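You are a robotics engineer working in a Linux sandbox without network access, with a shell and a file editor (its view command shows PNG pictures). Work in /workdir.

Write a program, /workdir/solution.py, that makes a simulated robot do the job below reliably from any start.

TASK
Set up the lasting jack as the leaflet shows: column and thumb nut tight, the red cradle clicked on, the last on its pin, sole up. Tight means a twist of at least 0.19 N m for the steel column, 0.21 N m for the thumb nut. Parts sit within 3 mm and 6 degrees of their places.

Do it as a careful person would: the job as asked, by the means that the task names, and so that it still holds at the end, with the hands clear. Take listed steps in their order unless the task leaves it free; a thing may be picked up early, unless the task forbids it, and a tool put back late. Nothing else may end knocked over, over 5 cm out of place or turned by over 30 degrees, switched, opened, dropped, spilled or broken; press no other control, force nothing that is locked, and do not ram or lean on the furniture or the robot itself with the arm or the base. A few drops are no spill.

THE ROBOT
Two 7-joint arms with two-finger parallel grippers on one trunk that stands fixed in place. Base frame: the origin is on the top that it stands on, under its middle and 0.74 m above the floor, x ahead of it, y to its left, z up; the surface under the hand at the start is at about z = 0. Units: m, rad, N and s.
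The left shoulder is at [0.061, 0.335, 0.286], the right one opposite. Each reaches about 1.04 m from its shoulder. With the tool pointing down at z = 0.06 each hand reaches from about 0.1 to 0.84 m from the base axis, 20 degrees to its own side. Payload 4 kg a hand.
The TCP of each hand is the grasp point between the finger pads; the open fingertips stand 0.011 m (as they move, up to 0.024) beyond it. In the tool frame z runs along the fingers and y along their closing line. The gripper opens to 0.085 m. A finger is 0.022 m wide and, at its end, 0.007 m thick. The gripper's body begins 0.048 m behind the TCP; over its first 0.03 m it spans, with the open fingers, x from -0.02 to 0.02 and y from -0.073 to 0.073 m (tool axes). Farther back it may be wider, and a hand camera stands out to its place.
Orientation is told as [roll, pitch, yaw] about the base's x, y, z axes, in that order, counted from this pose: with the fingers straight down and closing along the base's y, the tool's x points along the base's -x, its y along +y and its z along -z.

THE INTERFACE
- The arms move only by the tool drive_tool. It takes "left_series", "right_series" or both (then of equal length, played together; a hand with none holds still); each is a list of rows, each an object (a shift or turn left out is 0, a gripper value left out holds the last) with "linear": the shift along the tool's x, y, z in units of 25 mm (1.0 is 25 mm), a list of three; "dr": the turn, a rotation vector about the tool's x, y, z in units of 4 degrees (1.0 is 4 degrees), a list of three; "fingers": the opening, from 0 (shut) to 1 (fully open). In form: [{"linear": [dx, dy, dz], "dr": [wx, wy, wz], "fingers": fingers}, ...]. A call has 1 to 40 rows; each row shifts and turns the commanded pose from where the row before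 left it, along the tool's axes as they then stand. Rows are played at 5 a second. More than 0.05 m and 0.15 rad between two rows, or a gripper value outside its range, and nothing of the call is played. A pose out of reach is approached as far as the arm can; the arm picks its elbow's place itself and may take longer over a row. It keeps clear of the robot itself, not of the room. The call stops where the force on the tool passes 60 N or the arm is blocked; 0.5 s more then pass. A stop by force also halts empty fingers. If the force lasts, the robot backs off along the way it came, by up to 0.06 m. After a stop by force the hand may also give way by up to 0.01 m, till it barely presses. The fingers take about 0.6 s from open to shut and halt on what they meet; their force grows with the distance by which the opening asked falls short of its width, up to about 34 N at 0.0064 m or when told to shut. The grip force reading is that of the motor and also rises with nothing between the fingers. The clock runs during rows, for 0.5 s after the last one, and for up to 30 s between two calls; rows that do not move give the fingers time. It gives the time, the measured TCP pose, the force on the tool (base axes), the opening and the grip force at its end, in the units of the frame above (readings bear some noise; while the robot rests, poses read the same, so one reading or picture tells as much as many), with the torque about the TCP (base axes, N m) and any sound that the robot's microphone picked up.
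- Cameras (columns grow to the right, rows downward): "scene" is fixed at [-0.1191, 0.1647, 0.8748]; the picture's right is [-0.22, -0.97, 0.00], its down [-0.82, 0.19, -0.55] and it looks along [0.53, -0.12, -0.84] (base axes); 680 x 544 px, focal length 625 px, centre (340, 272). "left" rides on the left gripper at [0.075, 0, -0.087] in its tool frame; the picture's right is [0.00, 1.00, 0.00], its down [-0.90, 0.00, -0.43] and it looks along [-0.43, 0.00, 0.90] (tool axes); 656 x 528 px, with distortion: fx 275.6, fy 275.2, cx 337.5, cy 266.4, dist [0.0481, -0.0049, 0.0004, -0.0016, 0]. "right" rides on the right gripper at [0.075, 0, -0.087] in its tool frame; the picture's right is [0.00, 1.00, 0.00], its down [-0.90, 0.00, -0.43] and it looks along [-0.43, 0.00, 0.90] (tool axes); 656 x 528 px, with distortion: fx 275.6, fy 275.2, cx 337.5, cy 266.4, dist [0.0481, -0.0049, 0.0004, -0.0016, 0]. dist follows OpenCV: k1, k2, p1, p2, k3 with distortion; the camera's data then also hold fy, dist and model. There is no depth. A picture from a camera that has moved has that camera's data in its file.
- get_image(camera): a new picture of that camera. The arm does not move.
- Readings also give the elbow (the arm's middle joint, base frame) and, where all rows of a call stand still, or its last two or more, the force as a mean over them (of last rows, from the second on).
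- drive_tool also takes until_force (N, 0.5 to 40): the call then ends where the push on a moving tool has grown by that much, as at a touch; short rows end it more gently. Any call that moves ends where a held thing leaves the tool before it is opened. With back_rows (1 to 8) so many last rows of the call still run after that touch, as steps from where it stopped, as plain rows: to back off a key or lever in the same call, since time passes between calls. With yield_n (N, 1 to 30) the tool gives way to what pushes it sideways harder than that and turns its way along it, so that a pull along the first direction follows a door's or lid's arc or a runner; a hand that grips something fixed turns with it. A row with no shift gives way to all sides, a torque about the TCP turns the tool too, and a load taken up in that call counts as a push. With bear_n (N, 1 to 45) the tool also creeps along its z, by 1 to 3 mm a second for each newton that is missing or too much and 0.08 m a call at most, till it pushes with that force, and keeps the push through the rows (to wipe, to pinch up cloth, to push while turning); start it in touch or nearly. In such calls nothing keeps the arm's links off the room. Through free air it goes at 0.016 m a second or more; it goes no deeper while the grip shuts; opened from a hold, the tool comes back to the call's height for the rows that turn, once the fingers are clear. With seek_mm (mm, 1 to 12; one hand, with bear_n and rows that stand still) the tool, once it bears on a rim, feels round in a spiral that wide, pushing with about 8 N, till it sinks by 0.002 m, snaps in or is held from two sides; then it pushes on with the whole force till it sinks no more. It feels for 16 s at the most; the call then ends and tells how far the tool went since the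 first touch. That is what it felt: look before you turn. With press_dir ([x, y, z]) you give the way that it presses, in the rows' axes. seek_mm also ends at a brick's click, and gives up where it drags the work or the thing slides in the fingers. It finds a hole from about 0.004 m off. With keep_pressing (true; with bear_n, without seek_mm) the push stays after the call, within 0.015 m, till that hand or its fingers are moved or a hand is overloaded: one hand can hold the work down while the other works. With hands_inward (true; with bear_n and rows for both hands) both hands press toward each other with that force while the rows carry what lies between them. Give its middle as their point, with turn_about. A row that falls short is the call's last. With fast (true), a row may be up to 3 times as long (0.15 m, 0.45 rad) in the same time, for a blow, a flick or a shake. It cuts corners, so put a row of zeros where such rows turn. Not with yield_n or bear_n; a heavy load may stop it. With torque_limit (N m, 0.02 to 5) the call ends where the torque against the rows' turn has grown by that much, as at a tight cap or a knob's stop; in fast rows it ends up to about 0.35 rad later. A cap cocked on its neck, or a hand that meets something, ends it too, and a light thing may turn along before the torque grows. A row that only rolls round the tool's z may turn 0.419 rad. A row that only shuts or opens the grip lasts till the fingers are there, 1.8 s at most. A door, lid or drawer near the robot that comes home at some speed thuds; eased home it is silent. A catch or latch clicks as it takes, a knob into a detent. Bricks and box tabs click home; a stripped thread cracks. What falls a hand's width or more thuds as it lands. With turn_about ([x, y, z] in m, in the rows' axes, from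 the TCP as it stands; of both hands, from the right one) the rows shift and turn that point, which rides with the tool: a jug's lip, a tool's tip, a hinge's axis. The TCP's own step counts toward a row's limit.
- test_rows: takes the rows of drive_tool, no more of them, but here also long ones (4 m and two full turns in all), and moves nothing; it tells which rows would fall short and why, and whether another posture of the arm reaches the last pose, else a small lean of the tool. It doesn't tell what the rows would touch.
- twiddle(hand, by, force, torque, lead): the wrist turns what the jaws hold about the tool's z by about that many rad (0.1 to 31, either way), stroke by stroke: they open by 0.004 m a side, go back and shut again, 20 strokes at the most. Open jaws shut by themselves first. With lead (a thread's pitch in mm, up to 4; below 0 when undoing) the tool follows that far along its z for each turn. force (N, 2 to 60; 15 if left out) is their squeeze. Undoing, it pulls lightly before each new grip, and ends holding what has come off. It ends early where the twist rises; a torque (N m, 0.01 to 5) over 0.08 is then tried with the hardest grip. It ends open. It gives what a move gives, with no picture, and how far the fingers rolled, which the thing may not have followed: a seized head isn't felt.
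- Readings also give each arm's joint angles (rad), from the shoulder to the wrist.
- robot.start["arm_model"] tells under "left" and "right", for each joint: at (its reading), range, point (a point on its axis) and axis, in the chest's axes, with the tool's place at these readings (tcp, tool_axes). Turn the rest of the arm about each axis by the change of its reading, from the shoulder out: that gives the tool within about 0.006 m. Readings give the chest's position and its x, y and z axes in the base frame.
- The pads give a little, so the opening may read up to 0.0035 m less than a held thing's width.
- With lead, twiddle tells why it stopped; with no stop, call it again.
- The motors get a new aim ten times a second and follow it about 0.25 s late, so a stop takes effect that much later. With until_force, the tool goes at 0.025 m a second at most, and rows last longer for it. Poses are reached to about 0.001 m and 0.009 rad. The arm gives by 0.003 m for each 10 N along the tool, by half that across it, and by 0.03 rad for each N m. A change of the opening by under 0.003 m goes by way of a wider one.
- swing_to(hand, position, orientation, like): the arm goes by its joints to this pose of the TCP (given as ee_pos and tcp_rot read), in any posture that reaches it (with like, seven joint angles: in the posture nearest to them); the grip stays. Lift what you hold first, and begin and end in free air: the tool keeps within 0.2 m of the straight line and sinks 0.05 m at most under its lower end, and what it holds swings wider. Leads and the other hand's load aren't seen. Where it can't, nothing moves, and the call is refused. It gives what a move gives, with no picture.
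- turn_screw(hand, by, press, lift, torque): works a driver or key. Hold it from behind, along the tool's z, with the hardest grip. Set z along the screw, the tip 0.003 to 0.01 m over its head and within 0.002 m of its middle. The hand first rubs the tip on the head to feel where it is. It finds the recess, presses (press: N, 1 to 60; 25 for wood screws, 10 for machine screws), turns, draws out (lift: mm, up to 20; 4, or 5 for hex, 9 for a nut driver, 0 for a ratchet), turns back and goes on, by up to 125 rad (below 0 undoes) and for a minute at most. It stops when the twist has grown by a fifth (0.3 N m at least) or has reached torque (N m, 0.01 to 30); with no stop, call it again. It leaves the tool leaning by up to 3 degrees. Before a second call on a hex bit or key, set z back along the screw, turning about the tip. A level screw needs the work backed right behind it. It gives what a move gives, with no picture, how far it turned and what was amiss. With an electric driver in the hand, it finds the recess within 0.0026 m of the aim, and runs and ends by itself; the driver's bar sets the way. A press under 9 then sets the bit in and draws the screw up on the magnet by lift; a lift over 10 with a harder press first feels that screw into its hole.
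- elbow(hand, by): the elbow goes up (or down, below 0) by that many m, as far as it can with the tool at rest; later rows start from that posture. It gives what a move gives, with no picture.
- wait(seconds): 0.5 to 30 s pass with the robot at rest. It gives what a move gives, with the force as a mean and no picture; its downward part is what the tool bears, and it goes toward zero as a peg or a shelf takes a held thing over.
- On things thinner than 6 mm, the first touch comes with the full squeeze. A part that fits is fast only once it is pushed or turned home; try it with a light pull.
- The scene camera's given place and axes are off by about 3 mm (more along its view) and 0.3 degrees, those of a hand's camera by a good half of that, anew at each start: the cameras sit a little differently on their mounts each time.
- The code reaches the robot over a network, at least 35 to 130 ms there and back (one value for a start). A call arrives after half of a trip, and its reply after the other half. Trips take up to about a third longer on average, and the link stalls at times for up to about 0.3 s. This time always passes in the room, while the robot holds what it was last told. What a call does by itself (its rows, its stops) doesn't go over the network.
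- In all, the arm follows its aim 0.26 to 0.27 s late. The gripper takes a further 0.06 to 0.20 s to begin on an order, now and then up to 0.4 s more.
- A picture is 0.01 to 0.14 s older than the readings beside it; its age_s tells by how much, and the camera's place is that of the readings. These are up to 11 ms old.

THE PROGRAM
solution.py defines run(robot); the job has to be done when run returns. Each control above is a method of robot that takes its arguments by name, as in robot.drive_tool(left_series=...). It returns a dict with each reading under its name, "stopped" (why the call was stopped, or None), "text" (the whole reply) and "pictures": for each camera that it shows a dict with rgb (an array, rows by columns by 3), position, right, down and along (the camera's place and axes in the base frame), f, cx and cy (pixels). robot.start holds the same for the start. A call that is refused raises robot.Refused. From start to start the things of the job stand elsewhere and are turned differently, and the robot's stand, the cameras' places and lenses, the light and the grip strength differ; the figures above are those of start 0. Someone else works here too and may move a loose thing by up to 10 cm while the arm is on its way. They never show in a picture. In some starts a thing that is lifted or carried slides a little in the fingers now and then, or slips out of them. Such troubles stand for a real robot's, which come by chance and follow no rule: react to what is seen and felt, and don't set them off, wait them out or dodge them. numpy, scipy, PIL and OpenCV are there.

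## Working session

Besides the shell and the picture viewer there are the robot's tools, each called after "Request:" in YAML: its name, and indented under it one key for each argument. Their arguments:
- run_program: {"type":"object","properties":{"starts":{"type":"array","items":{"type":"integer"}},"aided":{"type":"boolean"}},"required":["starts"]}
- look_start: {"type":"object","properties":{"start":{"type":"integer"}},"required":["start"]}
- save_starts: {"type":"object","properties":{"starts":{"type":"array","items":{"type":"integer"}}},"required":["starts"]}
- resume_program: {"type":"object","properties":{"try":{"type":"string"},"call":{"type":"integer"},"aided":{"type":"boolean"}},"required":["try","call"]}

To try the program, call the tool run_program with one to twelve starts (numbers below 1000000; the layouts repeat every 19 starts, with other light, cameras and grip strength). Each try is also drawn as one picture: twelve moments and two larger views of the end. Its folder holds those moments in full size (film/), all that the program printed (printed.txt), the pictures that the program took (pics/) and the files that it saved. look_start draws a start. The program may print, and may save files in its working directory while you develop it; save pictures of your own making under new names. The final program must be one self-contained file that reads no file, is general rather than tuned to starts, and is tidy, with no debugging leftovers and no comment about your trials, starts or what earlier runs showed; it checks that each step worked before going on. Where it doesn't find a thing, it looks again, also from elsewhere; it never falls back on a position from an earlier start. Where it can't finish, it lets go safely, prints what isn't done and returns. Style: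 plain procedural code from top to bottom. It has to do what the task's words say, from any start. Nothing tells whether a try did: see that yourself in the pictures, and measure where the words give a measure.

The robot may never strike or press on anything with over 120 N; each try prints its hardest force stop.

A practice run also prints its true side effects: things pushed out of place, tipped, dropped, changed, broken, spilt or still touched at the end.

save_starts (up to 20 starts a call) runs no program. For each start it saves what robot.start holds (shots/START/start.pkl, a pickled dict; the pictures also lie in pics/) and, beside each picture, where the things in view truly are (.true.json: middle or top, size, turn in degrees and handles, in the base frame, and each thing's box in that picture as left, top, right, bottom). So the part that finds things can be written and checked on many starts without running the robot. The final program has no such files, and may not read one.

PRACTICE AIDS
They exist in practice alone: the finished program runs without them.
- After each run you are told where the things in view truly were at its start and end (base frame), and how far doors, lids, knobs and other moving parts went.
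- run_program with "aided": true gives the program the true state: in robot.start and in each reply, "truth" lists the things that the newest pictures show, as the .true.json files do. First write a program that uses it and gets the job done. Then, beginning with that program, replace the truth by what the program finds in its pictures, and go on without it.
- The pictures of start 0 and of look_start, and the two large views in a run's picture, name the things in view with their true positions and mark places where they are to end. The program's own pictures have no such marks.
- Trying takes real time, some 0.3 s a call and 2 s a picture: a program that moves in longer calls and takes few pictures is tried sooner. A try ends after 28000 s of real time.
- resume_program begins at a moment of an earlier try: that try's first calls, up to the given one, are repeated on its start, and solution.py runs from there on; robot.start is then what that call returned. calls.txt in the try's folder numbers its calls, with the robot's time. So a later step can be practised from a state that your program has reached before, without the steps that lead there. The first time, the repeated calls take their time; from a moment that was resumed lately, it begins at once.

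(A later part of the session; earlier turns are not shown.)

```bash
cd /workdir && cat src/a_base.py src/b_arm.py
```

```text
"""Sets up the lasting jack: column, pin, slide, spacer, nut, cradle, last.

Lengths are in m, except in the drawings of the parts (mm). Poses are 4 x 4
matrices. A grasp is the pose of the tool in the frame of the part it holds.
"""
from contextlib import suppress
from functools import lru_cache
from itertools import islice, product

import cv2
import numpy as np
from scipy.spatial import ConvexHull
from scipy.spatial.transform import Rotation

HANDS = ("left", "right")
OTHER = {"left": "right", "right": "left"}
SIDE = {"left": 1, "right": -1}
OPEN = 0.085
UP = np.array([0.0, 0.0, 1.0])
RANDOM = np.random.default_rng(0)

LINK = {}   # the robot
READ = {}   # its newest readings
ARM = {}    # the kinematics of each arm
MOUNT = {}  # each camera's deviation from its given place
ROOM = {}   # the bench's outline, the wall, the colour of the wood
WHERE = {}  # the pose of each thing that lies or is fitted somewhere
HELD = {}   # for each hand that holds a part: its name, the grasp and its width
MISSING = {}  # parts that are to be searched for, with the place to begin at
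DONE = []   # the parts that are fitted and checked
HEARD = []  # the sounds picked up so far
SETBACKS = []  # what went wrong with the present part


class Trouble(Exception):
    """A step did not work out; the text says why."""


# ---------------------------------------------------------------- poses

def pose(position=(0, 0, 0), turn=(0, 0, 0)):
    """A pose from a position and a rotation vector or matrix."""
    T = np.eye(4)
    T[:3, :3] = turn if np.ndim(turn) == 2 else cv2.Rodrigues(np.array(turn, float))[0]
    T[:3, 3] = position
    return T


def spin(angle):
    return pose(turn=(0, 0, angle))


def inverse(T):
    return pose(-T[:3, 3] @ T[:3, :3], T[:3, :3].T)


def apply(T, points):
    return np.asarray(points) @ T[:3, :3].T + T[:3, 3]


def unit(v):
    return v / (np.linalg.norm(v, axis=-1, keepdims=True) + 1e-12)


def squared_up(R):
    u, _, vt = np.linalg.svd(R)
    return u @ vt


def turn_between(A, B):
    """The rotation vector from pose A to pose B, in A's axes."""
    return Rotation.from_matrix(A[:3, :3].T @ B[:3, :3]).as_rotvec()


def gap(A, B):
    return np.linalg.norm(A[:3, 3] - B[:3, 3])


def apart(A, B):
    """The angle between two orientations."""
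    return np.arccos(np.clip((np.trace(A[:3, :3].T @ B[:3, :3]) - 1) / 2, -1, 1))


def raised(T, height):
    return pose((0, 0, height)) @ T


def backed(T, distance):
    return T @ pose((0, 0, -distance))


def pointing(position, along, closing):
    """A tool pose from the way the fingers point and the line they close on."""
    return pose(position, np.column_stack([np.cross(closing, along), closing, along]))


DOWN = pose(turn=np.diag([-1.0, 1.0, -1.0]))


# ---------------------------------------------------------------- the things

def lathe(profile, at=(0, 0), sides=24):
    a = np.arange(sides) * 2 * np.pi / sides
    return np.array([np.c_[at[0] + r * np.cos(a), at[1] + r * np.sin(a), np.full(sides, z)]
                     for r, z in profile])


def block(x0, x1, y0, y1, z0, z1):
    return np.array([[(x0, y0, z), (x1, y0, z), (x1, y1, z), (x0, y1, z)] for z in (z0, z1)], float)


def rounded_slab(half_x, half_y, radius, height):
    a = np.concatenate([np.linspace(0, np.pi / 2, 5) + k * np.pi / 2 for k in range(4)])
    corner = np.repeat([(1, 1), (-1, 1), (-1, -1), (1, -1)], 5, 0) * (half_x - radius, half_y - radius)
    rim = corner + radius * np.c_[np.cos(a), np.sin(a)]
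    return np.array([np.c_[rim, np.full(20, z)] for z in (0, height)])


def last_body():
    # Cross sections from heel to toe: x, middle y, sole z, top z, four half widths going up.
    sections = [
        (-77.3, 0.5, 3.8, 22.0, 4.7, 4.0, 3.0, 2.0), (-74, 1.0, 0.7, 44.3, 14.9, 10.5, 6.1, 2.3),
        (-69, 1.0, 0.3, 61.8, 20.5, 15.7, 8.5, 3.9), (-61, 1.0, 0.3, 66.0, 25.8, 20.0, 10.5, 7.7),
        (-45, 0.4, 0.3, 66.0, 26.8, 20.2, 12.4, 8.7), (-20, 0.0, 0.3, 66.0, 25.8, 20.3, 12.0, 7.0),
        (-8, 0.0, 0.3, 60.4, 26.6, 20.4, 13.4, 6.3), (6, 0.1, 0.0, 48.5, 28.9, 24.0, 14.5, 5.7),
        (20, 0.5, 0.0, 37.6, 31.5, 27.7, 16.7, 5.3), (36, 0.8, 0.0, 31.2, 33.2, 31.3, 18.4, 5.6),
        (52, 1.6, 0.0, 26.5, 30.6, 29.4, 17.8, 5.7), (64, 1.8, 0.6, 24.0, 25.6, 24.5, 15.8, 4.8),
        (72, 2.3, 2.3, 20.6, 17.5, 17.5, 12.2, 4.2), (77.4, 2.3, 7.9, 15.1, 6.3, 5.7, 2.4, 2.2)]
    rings = []
    for x, y, sole, top, w0, w1, w2, w3 in sections:
        height = top - sole
        welt = min(7, 0.3 * height)
        half = np.array([(0.85 * w0, 0), (0.97 * w0, 0.35 * welt), (w0, welt),
                         (w1, welt + 0.45 * (height - welt)), (w2, welt + 0.85 * (height - welt)), (w3, height)])
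        rings.append(np.c_[np.full(12, x), np.vstack([half, half[::-1] * (-1, 1)]) + (y, sole)])
    return np.array(rings)


def cradle_body():
    stations = [(-29, 22), (-27, 22), (-20, 16), (20, 16), (27, 22), (29, 22)]
    return np.array([[(-11, y, 0), (-11, y, z), (11, y, z), (11, y, 0)] for y, z in stations], float)


def leaflet_body():
    return np.array([[(x, -96, 0), (x, 96, 0), (x, 55, 265)] for x in (-210, 210)], float)


def bore(radius, at, z):
    """The mouth of a hole, drawn as a thin disc."""
    return lathe([(radius, z), (radius, z + 0.05)], at, 16)


def make_model(colour, solids, round_=False, smooth=False):
    """A mesh of stacked rings, with samples of its edges and of its skin."""
    vertices, faces, boxes, count = [], [], [], 0
    for rings in solids:
        m, n = rings.shape[:2]
        i = np.arange(n)
        j = (i + 1) % n
        for a in count + n * np.arange(m - 1):
            faces += [np.c_[a + i, a + j, a + n + j], np.c_[a + i, a + n + j, a + n + i]]
        end = count + m * n
        faces += [np.c_[count + j, count + i, np.full(n, end)], np.c_[end - n + i, end - n + j, np.full(n, end + 1)]]
        v = np.vstack([rings.reshape(-1, 3), rings[0].mean(0), rings[-1].mean(0)]) / 1000
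        vertices.append(v)
        boxes.append((pose((v.max(0) + v.min(0)) / 2), np.ptp(v, axis=0) / 2))
        count = end + 2
    V, F = np.vstack(vertices), np.vstack(faces)
    corners = V[F]
    cross = np.cross(corners[:, 1] - corners[:, 0], corners[:, 2] - corners[:, 0])
    normals, areas = unit(cross), np.linalg.norm(cross, axis=1) / 2
    size = np.ptp(V, axis=0).max()

    owner = {(f[k], f[(k + 1) % 3]): i for i, f in enumerate(F) for k in range(3)}
    edges = []
    for (a, b), f in owner.items():
        g = owner[b, a]
        if a < b and normals[f] @ normals[g] < 0.99999:
            n = max(1, round(np.linalg.norm(V[a] - V[b]) / (0.0012 + size / 50)))
            edges += [(*(V[a] + (V[b] - V[a]) * (k + 0.5) / n), *unit(V[b] - V[a]), f, g) for k in range(n)]
    edges = np.array(edges)
    pair = edges[:, 6:].astype(int)
    crease = ((normals[pair[:, 0]] * normals[pair[:, 1]]).sum(1) < 0.88) & (not smooth)

    n = int(np.clip(areas.sum() / 0.004 ** 2, 200, 2000))
    on_face = RANDOM.choice(len(F), n, p=areas / areas.sum())
    skin = (corners[on_face] * RANDOM.dirichlet((1, 1, 1), n)[:, :, None]).sum(1)
    cloud = np.vstack([edges[:, :3], skin])
    cloud = cloud[np.unique(np.round(cloud / 0.003), axis=0, return_index=True)[1]]
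    volumes = np.linalg.det(corners)
    return dict(colour=colour, round=round_, size=size, vertices=V, corners=corners, normals=normals, boxes=boxes,
                edge=edges[:, :3], tangent=edges[:, 3:6], pair=pair, crease=crease, skin=skin, on_face=on_face,
                cloud=cloud, centre=volumes @ corners.sum(1) / 4 / volumes.sum())


PLATE_TOP = 0.016
SHORT_STUD, LONG_STUD, POST = -75.0, 88.0, 21.5
LAST_HOLE = (-41.6, 1.2, 66.0)
MODEL = {
    "plate": make_model("blue", [
        rounded_slab(124.8, 49.9, 12, 15.8), block(13, 103, 15.6, 23, 16, 20.3), block(13, 103, -23, -15.6, 16, 20.3),
        lathe([(6, 16), (6, 27), (5, 28)], (SHORT_STUD, 0), 12), lathe([(4, 16), (4, 44), (3, 45)], (LONG_STUD, 0), 12)]
        + [bore(4.7, (x, y), 16.85) for x in (-110, 110) for y in (-38, 38)]),
    "leaflet": make_model("paper", [leaflet_body()]),
    "holder": make_model("pine", [block(-30, 30, -30, 30, 0, 16), block(-7, 7, -7, 7, 16, 16.05)]),
    "column": make_model("steel", [lathe([(16, 0), (16, 51), (16.3, 52), (16.3, 75), (6, 75), (6, 55)])], True),
    "pin": make_model("brass", [lathe([(5.7, 0), (5.7, 20), (12.5, 20), (12.5, 28), (4.7, 28), (4.7, 50.5),
                                       (3.2, 52)])], True),
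    "slide": make_model("steel", [block(-50, 50, -15, 15, 0, 10), block(-44, -26, -9, 9, 10, 104.5),
                                  block(-40, -30, -5, 5, 104.5, 113), bore(4.5, (31.5, 0), 10)]),
    "spacer": make_model("black", [lathe([(4.4, 4.4), (4.4, 0), (12.9, 0), (12.9, 9), (4.4, 9), (4.4, 4.6)])], True),
    "nut": make_model("brass", [lathe([(4.3, 8.9), (4.3, 0), (10, 0), (10, 6), (15.7, 6), (15.7, 18), (4.3, 18),
                                       (4.3, 9.1)])], True),
    "cradle": make_model("red", [cradle_body()]),
    "last": make_model("green", [last_body(), bore(5.5, LAST_HOLE[:2], 66.05)], smooth=True),
}

ORDER = ("column", "pin", "slide", "spacer", "nut", "cradle", "last")


def in_plate(x, y, z, turn=(0, 0, 0)):
    return pose(np.array([x, y, z]) / 1000, turn)


# Each part's place on the plate, and how far above that it first meets what it goes onto.
SEAT = {"column": in_plate(SHORT_STUD, 0, 16), "pin": in_plate(SHORT_STUD, 0, 71),
        "slide": in_plate(POST + 35, 0, 16), "spacer": in_plate(LONG_STUD, 0, 26), "nut": in_plate(LONG_STUD, 0, 35),
        "cradle": in_plate(POST, 0, 120.5),
        "last": in_plate(SHORT_STUD - LAST_HOLE[0], LAST_HOLE[1], 99 + LAST_HOLE[2], (np.pi, 0, 0))}
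ENTRY = {"column": 0.012, "pin": 0.020, "slide": 0.029, "spacer": 0.019, "nut": 0.010, "cradle": 0.0085, "last": 0.024}
# For the threaded parts: how far they screw down, their pitch, and the twist that counts as tight.
THREAD = {"column": (0.007, 0.00175, 0.19), "nut": (0.007, 0.00125, 0.21)}


def seat(name):
    return WHERE["plate"] @ SEAT[name]


def symmetries(name):
    turns = 24 if MODEL[name]["round"] else 2 if name == "cradle" else 1
    return [spin(2 * np.pi * k / turns) for k in range(turns)]


def centre(name, T):
    return apply(T, MODEL[name]["centre"])


# ---------------------------------------------------------------- kinematics

PARKED = np.array([0, -0.3, 0, 1.3, 0, 1.1, 0])  # the posture in which an idle arm is out of the way


def learn_arms(start):
    chest = np.array(start["chest position"])
    for hand in HANDS:
        given = start["arm_model"][hand]
        arm = ARM[hand] = dict(at=np.array(given["at"]), range=np.array(given["range"]),
                               points=np.array(given["point"]) + chest, axes=unit(np.array(given["axis"])),
                               tool=pose(given["tcp"] + chest, squared_up(np.transpose(given["tool_axes"]))))
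        T, points, axes = forward(hand, np.zeros(7))
        arm.update(signs=np.sign(axes.sum(1)), shoulder=points[1], upright=T[:3, :3],
                   lengths=np.diff([points[1, 2], points[3, 2], points[5, 2], T[2, 3]]))


def forward(hand, q):
    """The tool's pose at these joint angles, and each joint's point and axis."""
    arm = ARM[hand]
    R, shift = np.eye(3), np.zeros(3)
    points, axes = np.zeros((7, 3)), np.zeros((7, 3))
    for i in range(7):
        points[i], axes[i] = R @ arm["points"][i] + shift, R @ arm["axes"][i]
        R = R @ cv2.Rodrigues(arm["axes"][i] * (q[i] - arm["at"][i]))[0]
        shift = points[i] - R @ arm["points"][i]
    return pose(shift, R) @ arm["tool"], points, axes


def follow(hand, q, goal):
    """The posture that the arm takes when it is driven from q to a pose close by."""
    for _ in range(3):
        T, points, axes = forward(hand, q)
        error = np.r_[goal[:3, 3] - T[:3, 3], cv2.Rodrigues(goal[:3, :3] @ T[:3, :3].T)[0].ravel()]
        J = np.r_[np.cross(axes, T[:3, 3] - points).T, axes.T]
        q = q + J.T @ np.linalg.solve(J @ J.T + 1e-5 * np.eye(6), error)
    return q


def within_range(hand, q, spare=0.06):
    low, high = ARM[hand]["range"].T
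    return bool(np.all(q > low + spare) and np.all(q < high - spare) and q[3] > 0.3)


def zyz(R, sign):
    return [np.arctan2(sign * R[1, 2], sign * R[0, 2]), sign * np.arccos(np.clip(R[2, 2], -1, 1)),
            np.arctan2(sign * R[2, 1], -sign * R[2, 0])]


def postures(hand, goal, swivels=(0.0, 0.3, -0.3, 0.65, -0.65)):
    """Yields elbow-up postures that reach the pose, the most natural first."""
    arm = ARM[hand]
    upper, fore, reach = arm["lengths"]
    wrist = goal[:3, 3] - reach * goal[:3, 2] - arm["shoulder"]
    span = np.linalg.norm(wrist)
    if not 0.25 < span < upper + fore - 0.008:
        return
    way = wrist / span
    along = (upper ** 2 - fore ** 2 + span ** 2) / (2 * span)
    top = unit(UP - way * way[2]) * np.sqrt(upper ** 2 - along ** 2)
    for swivel in swivels:
        elbow = along * way + top * np.cos(swivel) + np.cross(way, top) * np.sin(swivel) * SIDE[hand]
        z, f = elbow / upper, (wrist - elbow) / fore
        y = unit(np.cross(z, f))
        shoulder = min((zyz(np.column_stack([np.cross(y, z), y, z]), s) for s in (1, -1)), key=lambda a: abs(a[2]))
        rest = np.array([np.cross(y, f), y, f]) @ goal[:3, :3] @ arm["upright"].T
        q = np.r_[shoulder, np.arccos(z @ f), zyz(rest, 1)] * arm["signs"]
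        if within_range(hand, q):
            q = follow(hand, q, goal)
            if within_range(hand, q):
                yield q


# ---------------------------------------------------------------- clearance

def fingertip(width):
    """How far the fingertips stand beyond the TCP at this opening."""
    return 0.024 - 0.057 + np.sqrt(0.057 ** 2 - (width / 2 - 0.005) ** 2)


@lru_cache
def hand_boxes(width):
    """The hand as boxes in the tool frame: pose, half sizes and padding of each."""
    y, z = width / 2, fingertip(width)
    bars = [((y + 0.004, z), (y + 0.004, z - 0.012), 0.011, 0.004, 0.0),
            ((y + 0.0075, z - 0.010), (y + 0.0075, z - 0.042), 0.011, 0.0075, 0.0),
            ((y + 0.004, z - 0.047), (y + 0.032, z - 0.047), 0.018, 0.007, 0.001),
            ((y + 0.026, z - 0.048), (0.062, -0.078), 0.018, 0.007, 0.002),
            ((y + 0.010, z - 0.046), (0.016, -0.084), 0.018, 0.005, 0.001)]
    boxes = []
    for a, b, half_x, thick, padding in bars:
        for side in (1, -1):
            a3, b3 = np.array([0, side * a[0], a[1]]), np.array([0, side * b[0], b[1]])
            along = unit(b3 - a3)
            boxes.append((pointing((a3 + b3) / 2, along, np.array([0, along[2], -along[1]])),
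                          (half_x, thick, np.linalg.norm(b3 - a3) / 2), padding))
    return boxes + [(pose(middle), half, padding) for middle, half, padding in [
        ((0, 0, -0.075), (0.019, 0.030, 0.026), 0.001), ((0, 0, -0.088), (0.018, 0.066, 0.012), 0.003),
        ((0.021, 0, -0.099), (0.077, 0.018, 0.019), 0.004), ((0.050, 0, -0.150), (0.033, 0.047, 0.014), 0.004),
        ((0, 0, -0.205), (0, 0, 0.090), 0.046)]]


def part_boxes(name, grasp):
    return [(inverse(grasp) @ T, half, 0.0) for T, half in MODEL[name]["boxes"]]


def pack(boxes):
    return tuple(np.array(column, float) for column in zip(*boxes))


def beads(a, b, radius, step=0.03):
    """A rod as a row of balls (x, y, z, radius)."""
    line = np.linspace(a, b, int(np.linalg.norm(np.subtract(a, b)) / step) + 2)
    return np.c_[line, np.full(len(line), radius)]


def as_balls(points, radius=0.0):
    return np.c_[points, np.full(len(points), radius)]


def stand_balls():
    """The pole with its bracket and the feet of the arms."""
    rods = [beads((0, 0, 0), (0, 0, 0.035), 0.048, 0.01), beads((0, 0, 0.09), (-0.16, 0, 0.72), 0.02, 0.02),
            beads((-0.16, 0, 0.72), (-0.16, 0, 0.85), 0.022), beads((-0.17, 0, 0.88), (-0.11, 0, 0.88), 0.075)]
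    rods += [beads((-0.105, y, 0.088), (0.06, y, 0.088), 0.014, 0.01) for y in (-0.017, 0, 0.017)]
    for hand in HANDS:
        x, y, z = ARM[hand]["shoulder"]
        rods += [beads((x, y, 0), (x, y, 0.17), 0.05, 0.02), beads((x, y, 0.2), (x, y, z), 0.062),
                 beads((x - 0.022, y, 0), (x - 0.022, y, 0.1), 0.042, 0.02)]
    return np.vstack(rods)


def limb_balls(points):
    elbow = points[3]
    return np.vstack([beads(0.6 * points[1] + 0.4 * elbow, elbow, 0.06), beads(elbow, points[5], 0.055)])


def hand_balls(T, width):
    balls = []
    for box, half, padding in hand_boxes(width):
        grid = np.meshgrid(*[np.linspace(-h, h, int(np.ceil(h / 0.006)) + 1) for h in half])
        balls.append(as_balls(apply(T @ box, np.reshape(grid, (3, -1)).T), padding))
    return np.vstack(balls)


def arm_balls(hand, q, width):
    """A whole arm with its hand, as an obstacle."""
    T, points, _ = forward(hand, q)
    return np.vstack([limb_balls(points), beads(points[1], points[3], 0.06), hand_balls(T, width)])


def standing_things(without=()):
    """The robot's stand and all that is known to be on the bench, as balls."""
    return np.vstack([stand_balls()] + [as_balls(apply(T, MODEL[name]["cloud"]), 0.009 if name == "leaflet" else 0.0005)
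                                        for name, T in WHERE.items() if name not in without])


def obstacles(hand, without=(), other_arm=None):
    """Everything that this hand must keep clear of, as balls; the other arm as it stands or as given."""
    other = OTHER[hand]
    balls = [standing_things(without),
             arm_balls(other, joints(other), opening(other)) if other_arm is None else other_arm]
    if other in HELD and HELD[other]["name"] not in without:
        balls.append(as_balls(apply(held_pose(other), MODEL[HELD[other]["name"]]["cloud"])))
    return np.asfortranarray(np.vstack(balls))


def box_gap(T, packed, balls):
    """The least distance, up to 0.04, between boxes that ride on the pose T and the balls."""
    frames, halves, paddings = packed
    local = T[:3, :3].T @ balls.T[:3] - (T[:3, 3] @ T[:3, :3])[:, None]
    extent = np.einsum("bij,bj->bi", np.abs(frames[:, :3, :3]), halves) + paddings[:, None]
    low, high = (frames[:, :3, 3] - extent).min(0), (frames[:, :3, 3] + extent).max(0)
    near = np.maximum(low[:, None] - local, local - high[:, None]).max(0) - balls[:, 3] < 0.04
    if not near.any():
        return 0.04
    inside = frames[:, :3, :3].transpose(0, 2, 1) @ (local[:, near] - frames[:, :3, 3:])
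    beyond = np.abs(inside) - halves[:, :, None]
    distance = np.sqrt((np.maximum(beyond, 0) ** 2).sum(1)) + np.minimum(beyond.max(1), 0)
    return min(0.04, (distance - paddings[:, None] - balls[near, 3]).min())


def lowest_point(T, packed, plane):
    """How far the boxes stay in front of a plane."""
    frames, halves, paddings = packed
    world = T @ frames
    height = world[:, :3, 3] @ plane[:3] + plane[3]
    return (height - (np.abs(plane[:3] @ world[:, :3, :3]) * halves).sum(1) - paddings).min()


def arm_gap(hand, q, packed, balls):
    """The least distance from the hand or its arm to anything else."""
    T, points, _ = forward(hand, q)
    shoulder = beads(points[1], 0.3 * points[1] + 0.7 * points[3], 0.055)
    least = min(box_gap(T, packed, balls), box_gap(T, packed, shoulder),
                *(lowest_point(T, packed, plane) for plane in ROOM["planes"]))
    for a, b, radius in ((0.6 * points[1] + 0.4 * points[3], points[3], 0.06), (points[3], points[5], 0.055)):
        high = balls[balls[:, 2] + balls[:, 3] > min(a[2], b[2]) - radius - 0.04].T
        offsets = high[:3] - a[:, None]
        offsets -= np.outer(b - a, np.clip((b - a) @ offsets / ((b - a) @ (b - a)), 0, 1))
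        distance = np.sqrt((offsets ** 2).sum(0)) - high[3]
        ends = ROOM["planes"] @ np.array([[*a, 1], [*b, 1]]).T
        least = min(least, distance.min(initial=1) - radius, ends.min() - radius)
    return least


def carried_boxes(hand):
    load = part_boxes(HELD[hand]["name"], HELD[hand]["grasp"]) if hand in HELD else []
    return pack(hand_boxes(opening(hand)) + load)


def between(A, B, step, turn_step):
    """Evenly spaced poses after A, up to and with B."""
    turn = turn_between(A, B)
    n = int(max(1, np.ceil(gap(A, B) / step), np.ceil(np.linalg.norm(turn) / turn_step)))
    return [pose(A[:3, 3] + (B[:3, 3] - A[:3, 3]) * s, (A @ pose(turn=turn * s))[:3, :3])
            for s in np.arange(1, n + 1) / n]


def drivable(hand, q, goals, packed, balls, margin):
    """The posture after straight moves through the goals, or None if they can't be made."""
    for goal in goals:
        for T in between(forward(hand, q)[0], goal, 0.02, 0.2):
            q = follow(hand, q, T)
            if not within_range(hand, q, 0.03) or gap(forward(hand, q)[0], T) > 0.002:
                return None
            if arm_gap(hand, q, packed, balls) < margin:
                return None
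    return q


def sweep(a, b):
    """About how far the hand moves between two postures."""
    return np.abs(b - a) @ (0.5, 0.6, 0.4, 0.5, 0.25, 0.3, 0.12)


def route(hand, start, goal, packed, balls):
    """Postures that lead from start to goal with room to spare, or None."""
    ends = [(forward(hand, q)[0], arm_gap(hand, q, packed, balls) - 0.002) for q in (start, goal)]

    def roomy(q):
        T = forward(hand, q)[0]
        return arm_gap(hand, q, packed, balls) >= min([0.02] + [room + 0.12 * gap(T, end) for end, room in ends])

    def free(a, b):
        n = int(sweep(a, b) / 0.025) + 2
        return all(roomy(a + (b - a) * i / n) for i in sorted(range(1, n + 1), key=lambda i: i % 4))

    def over(q, height):
        T = forward(hand, q)[0]
        for _ in range(int(max(0, height - T[2, 3]) / 0.02)):
            T = raised(T, 0.02)
            higher = follow(hand, q, T)
            if not within_range(hand, higher):
                break
            q = higher
        return q

    def straightened(path):
        k = next((k for k in range(len(path) - 1, 1, -1) if free(path[0], path[k])), 1)
        return [path[k]] + (straightened(path[k:]) if k < len(path) - 1 else [])

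    if free(start, goal):
        return [goal]
    for height in (0.13, 0.2, 0.28, 0.38):
        a, b = over(start, height), over(goal, height)
        if free(a, b) and free(start, a) and free(goal, b):
            return [a, b, goal]
    # Failing that, paths branch out at random from both ends until two of them can be joined.
    trees = [[[q]] + [[q, up] for up in (over(q, 0.2), over(q, 0.3)) if free(q, up)] for q in (start, goal)]
    for attempt in range(3000):
        growing, others = trees[attempt % 2], trees[1 - attempt % 2]
        aim = (start + goal + PARKED) / 3 + RANDOM.normal(size=7) * (0.9, 0.5, 0.5, 0.5, 0.7, 0.6, 1.5)
        path = min(growing, key=lambda p: sweep(p[-1], aim))
        q = path[-1] + (aim - path[-1]) * min(1, RANDOM.uniform(0.03, 0.3) / sweep(path[-1], aim))
        place = forward(hand, q)[0][:3, 3]
        if within_range(hand, q) and (hand not in HELD or on_bench(place) and place[2] < 0.5) and free(path[-1], q):
            growing.append(path + [q])
            partner = min(others, key=lambda p: sweep(p[-1], q))
            if free(q, partner[-1]):
                return straightened((path + [q] + partner[::-1])[::-1 if attempt % 2 else 1])
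    return None


# ---------------------------------------------------------------- moving

def call(control, **arguments):
    try:
        reply = getattr(LINK["robot"], control)(**arguments)
    except LINK["robot"].Refused as refusal:
        raise Trouble(f"{control} was refused: {refusal}") from refusal
    READ.update(reply)
    HEARD.extend(reply["heard"].split(", ") if reply.get("heard") else [])
    return reply


def tool(hand):
    return pose(READ[hand + "_ee_pos"], Rotation.from_euler("xyz", READ[hand + "_tcp_rot"]).as_matrix()) @ DOWN


def joints(hand):
    return np.array(READ[hand + "_joint angles"])


def opening(hand):
    return float(np.clip(READ[hand + "_grip_width"], 0, OPEN))


def held_pose(hand):
    return tool(hand) @ inverse(HELD[hand]["grasp"])


def rows_between(A, B, step=0.03, turn_step=0.13):
    rows = []
    for T in between(A, B, step, turn_step):
        rows.append({"linear": (apply(inverse(A), T[:3, 3]) / 0.025).tolist(),
                     "dr": (turn_between(A, T) / np.radians(4)).tolist()})
        A = T
    return rows


def drive(hand, rows, **options):
    return call("drive_tool", **{hand + "_series": rows}, **options)


def glide(hand, goal, step=0.02, **options):
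    """A straight move; tells why it stopped short, if it did."""
    return drive(hand, rows_between(tool(hand), goal, max(step, gap(tool(hand), goal) / 36)) + [{}] * 3,
                 **options)["stopped"]


def settle(hand, goal, tolerance=0.0004):
    """Brings the tool to the pose as exactly as the arm allows; tells whether nothing was in its way."""
    for _ in range(5):
        stopped = glide(hand, goal, until_force=6)
        check_hold(hand)
        error = apply(inverse(goal), tool(hand)[:3, 3]) * (1, 1, 0.4)
        if stopped or np.linalg.norm(error) < tolerance and np.linalg.norm(turn_between(tool(hand), goal)) < 0.008:
            break
    return gap(tool(hand), goal) < 0.003


def set_fingers(hand, width):
    drive(hand, [{"fingers": float(np.clip(width / OPEN, 0, 1))}, {}, {}])


def check_hold(hand):
    """Notices a part that has left the fingers."""
    if hand in HELD and opening(hand) < 0.55 * HELD[hand]["width"]:
        name, where = HELD[hand]["name"], held_pose(hand)
        del HELD[hand]
        MISSING[name] = where[:3, 3] * (1, 1, 0)
        raise Trouble(f"the {name} slipped out of the fingers")


def trace(hand, way):
    """Drives the tool through these poses; tells why it stopped short, if it did."""
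    rows = [row for A, B in zip([tool(hand)] + way, way) for row in rows_between(A, B, 0.04)] + [{}]
    for first in range(0, len(rows), 40):
        stopped = drive(hand, rows[first:first + 40])["stopped"]
        if stopped:
            return stopped
    return None


def leap(hand, line):
    """Takes the arm through a short line of postures; tells why it stopped short, if it did."""
    way = [forward(hand, q)[0] for q in line]
    end = way[-1]
    # swing_to may make a detour to a pose in which the tool points level or upward.
    if end[2, 2] < -0.1:
        with suppress(Trouble):
            return call("swing_to", hand=hand, position=end[:3, 3].tolist(), like=line[-1].tolist(),
                        orientation=Rotation.from_matrix((end @ DOWN)[:3, :3]).as_euler("xyz").tolist())["stopped"]
    return trace(hand, way)


def swing(hand, goal):
    """Goes to a posture along the straight line between the joint angles; tells whether the arm kept to it."""
    start = joints(hand)
    hops = int(np.ceil((np.abs(goal - start) / (0.8, 0.6, 0.8, 0.7, 1.0, 0.9, 2.6)).max()))
    for hop in range(hops):
        line = start + np.outer(hop + np.arange(1, 6) / 5, goal - start) / hops
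        stopped = leap(hand, line)
        check_hold(hand)
        if stopped:
            raise Trouble(f"the {hand} arm was stopped on its way: {stopped}")
        if sweep(joints(hand), line[-1]) > 0.3:
            return False
    return True


def travel(hand, goal):
    """Takes the arm to a posture, round whatever is in between."""
    end = forward(hand, goal)[0]
    for _ in range(6):
        stops = route(hand, joints(hand), goal, carried_boxes(hand), obstacles(hand))
        if stops is None:
            break
        if (all(np.abs(q - joints(hand)).max() < 0.04 or swing(hand, q) for q in stops)
                or gap(tool(hand), end) < 0.01 and apart(tool(hand), end) < 0.05):
            return
    raise Trouble(f"there is no free way for the {hand} arm")


def park(hand):
    if np.abs(joints(hand) - PARKED).max() > 0.15:
        travel(hand, PARKED)
```

```bash
cd /workdir && cat src/d_look.py
```

```text
# ---------------------------------------------------------------- looking around

SURE = 0.36  # the agreement from which on a pose is believed
SIGHT = unit(np.array([-0.2, 0.0, 1.0]))  # in the tool frame: the middle of the view past the fingers


def leaning(azimuth, tilt, yaw):
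    """A tool orientation: pointing down at this yaw, then tilted to point toward the azimuth."""
    return pose(turn=tilt * np.array([np.sin(azimuth), -np.cos(azimuth), 0])) @ spin(yaw) @ DOWN


ORIENTATIONS = [leaning(azimuth, tilt, yaw) for tilt in (0, 0.45, 0.9)
                for azimuth in np.arange(8 if tilt else 1) * np.pi / 4 for yaw in np.arange(12) * np.pi / 6]


def ready(hand):
    """Opens this hand and gets the other arm out of the way, unless that holds a part."""
    if OTHER[hand] not in HELD:
        park(OTHER[hand])
    if opening(hand) < OPEN - 0.003:
        set_fingers(hand, OPEN)


def parked_arm(hand):
    return arm_balls(hand, PARKED, OPEN)


def look(hand, target, distance, cost):
    """A list with a picture of the target from the cheapest orientation that is free to take, if there is one."""
    balls = obstacles(hand, other_arm=None if OTHER[hand] in HELD else parked_arm(OTHER[hand]))
    packed = pack(hand_boxes(OPEN))
    screens = balls[(np.linalg.norm(balls[:, :3] - target, axis=1) > 0.05) & (balls[:, 2] > 0.05)]
    for R in sorted(ORIENTATIONS, key=cost):
        sight = R[:3, :3] @ SIGHT
        T = pose(target - distance * sight) @ R @ pose(-CAMERA_AT)
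        along = np.clip((target - screens[:, :3]) @ sight, 0, distance)
        if (np.linalg.norm(target - along[:, None] * sight - screens[:, :3], axis=1) - screens[:, 3]).min() < 0.015:
            continue
        for q in postures(hand, T, (0.0, 0.3, -0.3)):
            if T[2, 3] > 0.06 and arm_gap(hand, q, packed, balls) > 0.03:
                ready(hand)
                travel(hand, q)
                return [take_picture(hand)]
    return []


def look_again(target, distance, earlier, across=None):
    """A picture of the target from a direction unlike those of the earlier ones: from above, or across an axis."""
    sights = [unit(target - camera_pose(picture)[:3, 3]) for picture in earlier]

    def remoteness(hand):
        return (np.linalg.norm(target[:2] - ARM[hand]["shoulder"][:2])
                + 0.25 * (np.abs(joints(hand) - PARKED).max() < 0.15))

    def cost(hand, R):
        sight = R[:3, :3] @ SIGHT
        likeness = sum(max(0, 0.6 - np.linalg.norm(sight - other)) for other in sights)
        return 0.3 * apart(R, tool(hand)) + 8 * likeness + (2 * R[2, 2] if across is None else 6 * abs(sight @ across))

    for hand in sorted(HANDS, key=remoteness):
        pictures = hand not in HELD and look(hand, target, distance, lambda R: cost(hand, R))
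        if pictures:
            return pictures
    return []


def look_at_load(holder):
    """A list with a picture of a held part by the other hand, taken across the holder's own line of sight."""
    hand, T = OTHER[holder], tool(holder)
    target = centre(HELD[holder]["name"], held_pose(holder))
    own = unit(target - apply(T, CAMERA_AT))
    # The fingers hide a small part from their two sides.
    hiding = T[:3, 1] * (MODEL[HELD[holder]["name"]]["size"] < 0.1)

    def cost(R):
        return abs(R[:3, :3] @ SIGHT @ own) + 0.6 * abs(R[:3, :3] @ SIGHT @ hiding) + 0.1 * apart(R, tool(hand))

    return look(hand, target, 0.24, cost) or look(hand, target, 0.31, cost)


def overview(hand, shift=0.0):
    """Pictures of the whole bench from this hand, taken from well above all that can stand on it."""
    ready(hand)
    pictures = []
    for eye, azimuth, tilt, yaw in (((0.48, 0.20, 0.50), -0.13, 0.64, np.pi), ((0.45, 0.14, 0.48), -0.5, 0.17, np.pi),
                                    ((0.30, 0.14, 0.50), -2.3, 0.15, np.pi), ((0.30, 0.27, 0.50), 1.6, 0.5, 4.2)):
        side = SIDE[hand]
        T = pose((eye[0] - shift, side * (eye[1] - shift), eye[2])) @ leaning(side * azimuth, tilt, side * yaw)
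        for q in postures(hand, T @ pose(-CAMERA_AT)):
            travel(hand, q)
            pictures.append(screened(take_picture(hand)))
            break
    return pictures


def calibrate(pictures):
    """Fits the plate's pose and the cameras' mounts together."""
    cameras = HANDS + ("scene",)

    def mount(x, camera):
        return pose(*x[3 + 6 * cameras.index(camera):][:6].reshape(2, 3))

    def plate(x):
        return WHERE["plate"] @ pose((x[0], x[1], 0), (0, 0, x[2]))

    spread = np.r_[0.005, 0.005, 0.03, np.repeat([0.002, 0.003, 0.002, 0.003, 0.004, 0.006], 3)]
    x = fit_edges("plate", pictures, lambda x, p: inverse(p["place"] @ mount(x, p["camera"])) @ plate(x),
                  spread, (8, 5, 3, 2, 1.5, 1.5))
    WHERE["plate"] = plate(x)
    MOUNT.update({camera: mount(x, camera) for camera in cameras})


def find_workplace():
    """Finds the plate, the leaflet and the bench's edges and calibrates the cameras; gives the pictures taken."""
    park("left")
    pictures = [take_picture("scene")]
    for shift in (0.0, 0.06, -0.04):
        pictures += overview("right", shift) + overview("left", shift)
        T, worth = find("plate", pictures)
        if worth < 0.3:
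            continue
        WHERE["plate"] = T
        if not map_bench(pictures):
            continue
        heading, close = np.arctan2(T[1, 0], T[0, 0]), []
        for hand in HANDS:
            for distance, tilt, yaw in ((0.27, 0, -np.pi / 2), (0.3, 0.45, np.pi), (0.27, 0, np.pi / 2)):
                wanted = leaning(-SIDE[hand] * np.pi / 2, tilt, heading + yaw)
                close += look(hand, apply(T, PLATE_TOP * UP), distance, lambda R: apart(R, wanted))
        pictures += map(screened, close)
        calibrate(pictures)
        if agreement("plate", WHERE["plate"], close) > SURE:
            return pictures
        MOUNT.clear()
    raise Trouble("the plate and the leaflet were not both found")


def survey():
    """Finds out where everything stands."""
    for hand in HANDS:
        glide(hand, raised(tool(hand), max(0.0, 0.36 - tool(hand)[2, 3])), 0.04)
    pictures = find_workplace()
    for name in ("last", "cradle", "slide", "column", "nut", "pin", "spacer", "holder"):
        T, worth = find(name, pictures)
        if worth > SURE:
            WHERE[name] = T
        elif name in ORDER:
            MISSING[name] = (WHERE["plate"] if T is None else T)[:3, 3]


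def lose(name):
    MISSING[name] = centre(name, WHERE.pop(name)) * (1, 1, 0)


def in_full_view(name, picture):
    """Whether the picture shows the part's place from near by, with nothing in front of it."""
    view, distance = inverse(camera_pose(picture)), gap(camera_pose(picture), WHERE[name])
    at = pixels(picture, apply(view @ WHERE[name], MODEL[name]["cloud"]))
    others = np.vstack([apply(view @ T, MODEL[other]["cloud"]) for other, T in WHERE.items() if other != name])
    others = pixels(picture, others[np.linalg.norm(others, axis=1) < distance])
    covered = np.all((others > at.min(0)) & (others < at.max(0)), axis=1).any()
    return distance < 0.45 and shown(picture, at).mean() > 0.9 and not covered


def review(pictures, but):
    """Notes the loose parts that the pictures no longer show at their places."""
    for name in ORDER:
        if name in WHERE and name not in DONE and name != but and len(SETBACKS) < 4:
            matches = [colour_match(name, picture, *probes(name, WHERE[name], picture)[:2])
                       for picture in pictures if in_full_view(name, picture)]
            if matches and max(matches) < 0.1:
                lose(name)


def on_its_way(name, pictures):
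    """The part's likeliest pose on the line along which it is fitted, and how well that agrees."""
    views, best = best_views(centre(name, seat(name)), pictures, 3), (seat(name), 0.0)
    for height in np.arange(0, ENTRY[name] + 0.002, 0.004):
        T = refine(name, raised(seat(name), height), views, (4e-4, 4e-4, 0.004, 0.005, 0.005, 0.03), (3, 2, 1.5))
        worth = agreement(name, T, views)
        if worth > best[1] + 0.04:
            best = (T, worth)
    return best


def ring_marks(T, picture):
    """How clearly the picture shows the groove and the edge of the knurling round a column that lies at T."""
    eye = apply(inverse(T), camera_pose(picture)[:3, 3])
    angles = np.arctan2(eye[1], eye[0]) + np.linspace(-0.9, 0.9, 19)
    rings = np.vstack([np.c_[0.016 * np.cos(angles), 0.016 * np.sin(angles), np.full(19, z)] for z in (0.018, 0.0515)])
    at, higher = (pixels(picture, apply(inverse(camera_pose(picture)) @ T, rings + z * UP)) for z in (0, 0.001))
    offsets, clear = edge_offsets(picture, at, unit(higher - at), 3)
    return np.mean(clear * ramp(np.abs(offsets), 2.5, 1.5) * shown(picture, at))


def which_way_round(name, T, views):
    """Tells top from bottom by close views from the side; gives the part's pose and how well that agrees."""
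    close = []
    for _ in range(2):
        close += look_again(centre(name, T), 0.2, close, UP if name == "spacer" else T[:3, 2])
    close += views[:2 - len(close)]
    turned = T @ pose((0, 0, MODEL[name]["vertices"][:, 2].max()), (np.pi, 0, 0))
    return max((best_fit(name, U, close) for U in (T, turned)),
               key=lambda f: f[1] + (name == "column") * sum(ring_marks(f[0], picture) for picture in close))


def examine(name, T, views):
    """Settles from close views how a part lies; gives its pose and how well that agrees."""
    def above_bench(U):
        return apply(U, MODEL[name]["vertices"])[:, 2].min() > -0.002

    T, worth = best_fit(name, T, views)
    may_lean = box_gap(T, pack(part_boxes(name, np.eye(4))), standing_things()) < 0.012
    # The mirroring column and the black spacer stand out too little to be searched for in all orientations.
    if may_lean and worth < 0.6 and name not in ("column", "spacer") and len(views) > 1:
        U, better = free_fit(name, T, views)
        if better > max(0.55, worth + 0.12) and above_bench(U):
            T, worth = U, better
    if worth > SURE and (name in ("column", "nut", "cradle") or name == "spacer" and abs(T[2, 2]) < 0.5):
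        T, from_side = which_way_round(name, T, views)
        worth = np.sqrt(worth * from_side)
    if may_lean:
        U, better = best_fit(name, T, views, LOOSE)
        if better > agreement(name, T, views) + 0.06 and above_bench(U):
            return U, better
    return T, worth


def look_at_unseen(pictures):
    """A list with a picture of a wide patch of the bench that none of these pictures shows, if there is one."""
    ticks = [np.arange(low + 0.02, high, 0.03) for low, high in ROOM["bench"].T]
    cells = apply(WHERE["plate"], np.reshape(np.meshgrid(*ticks, [0.01]), (3, -1)).T)
    cells = cells[np.any(np.abs(apply(inverse(WHERE["leaflet"]), cells)[:, :2]) > (0.22, 0.11), axis=1)]
    for picture in map(screened, pictures):
        local = apply(inverse(camera_pose(picture)), cells)
        cells = cells[~shown(picture, pixels(picture, local)) | (np.linalg.norm(local, axis=1) > 0.7)]
    crowd = (np.linalg.norm(cells[:, None] - cells, axis=2) < 0.12).sum(1)
    for cell in cells[np.argsort(-crowd * RANDOM.uniform(0.2, 1, len(cells)))[:25]]:
        picture = look_again(cell, 0.35, [])
        if picture:
            return picture
    return []


def sweeps(near, pictures):
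    """Yields ever wider views: the place where a part was last known, the whole bench, its hidden corners."""
    yield look_again(near + 0.02 * UP, 0.3, [])
    yield look_again(near + 0.02 * UP, 0.4, pictures)
    for hand in HANDS:
        yield overview(hand, RANDOM.uniform(-0.04, 0.06))
    for _ in range(6):
        yield look_at_unseen(pictures)


def search(name):
    """Looks for a part until it is found, following up each likely sighting with close views."""
    rests, pictures, examined = resting_poses(name), [], []
    for stage, more in enumerate(sweeps(MISSING[name], pictures)):
        pictures += more
        for _ in range(5 if more else 0):
            places = [centre(name, T) for T, _ in examined]
            T, worth = max(find(name, pictures, rests, places), on_its_way(name, pictures), key=lambda f: f[1])
            least = 0.42 if stage < 3 else 0.3 if stage < 7 else 0.15
            if worth < least or any(gap(T, other) < 0.005 for other, _ in examined):
                break
            views = [p for p in best_views(centre(name, T), pictures, 3) if gap(camera_pose(p), T) < 0.45]
            closer = look_again(centre(name, T), 0.3, views) if len(views) < 2 else []
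            pictures += closer
            if not closer:
                examined.append(examine(name, T, views) if views else (T, 0.0))
                if examined[-1][1] > 0.5:
                    break
        T, worth = max(examined, key=lambda f: f[1], default=(None, 0.0))
        if worth > (0.5 if stage < 5 else SURE):
            WHERE[name] = T
            del MISSING[name]
            review(pictures, name)
            return
    raise Trouble(f"the {name} was not found")
```

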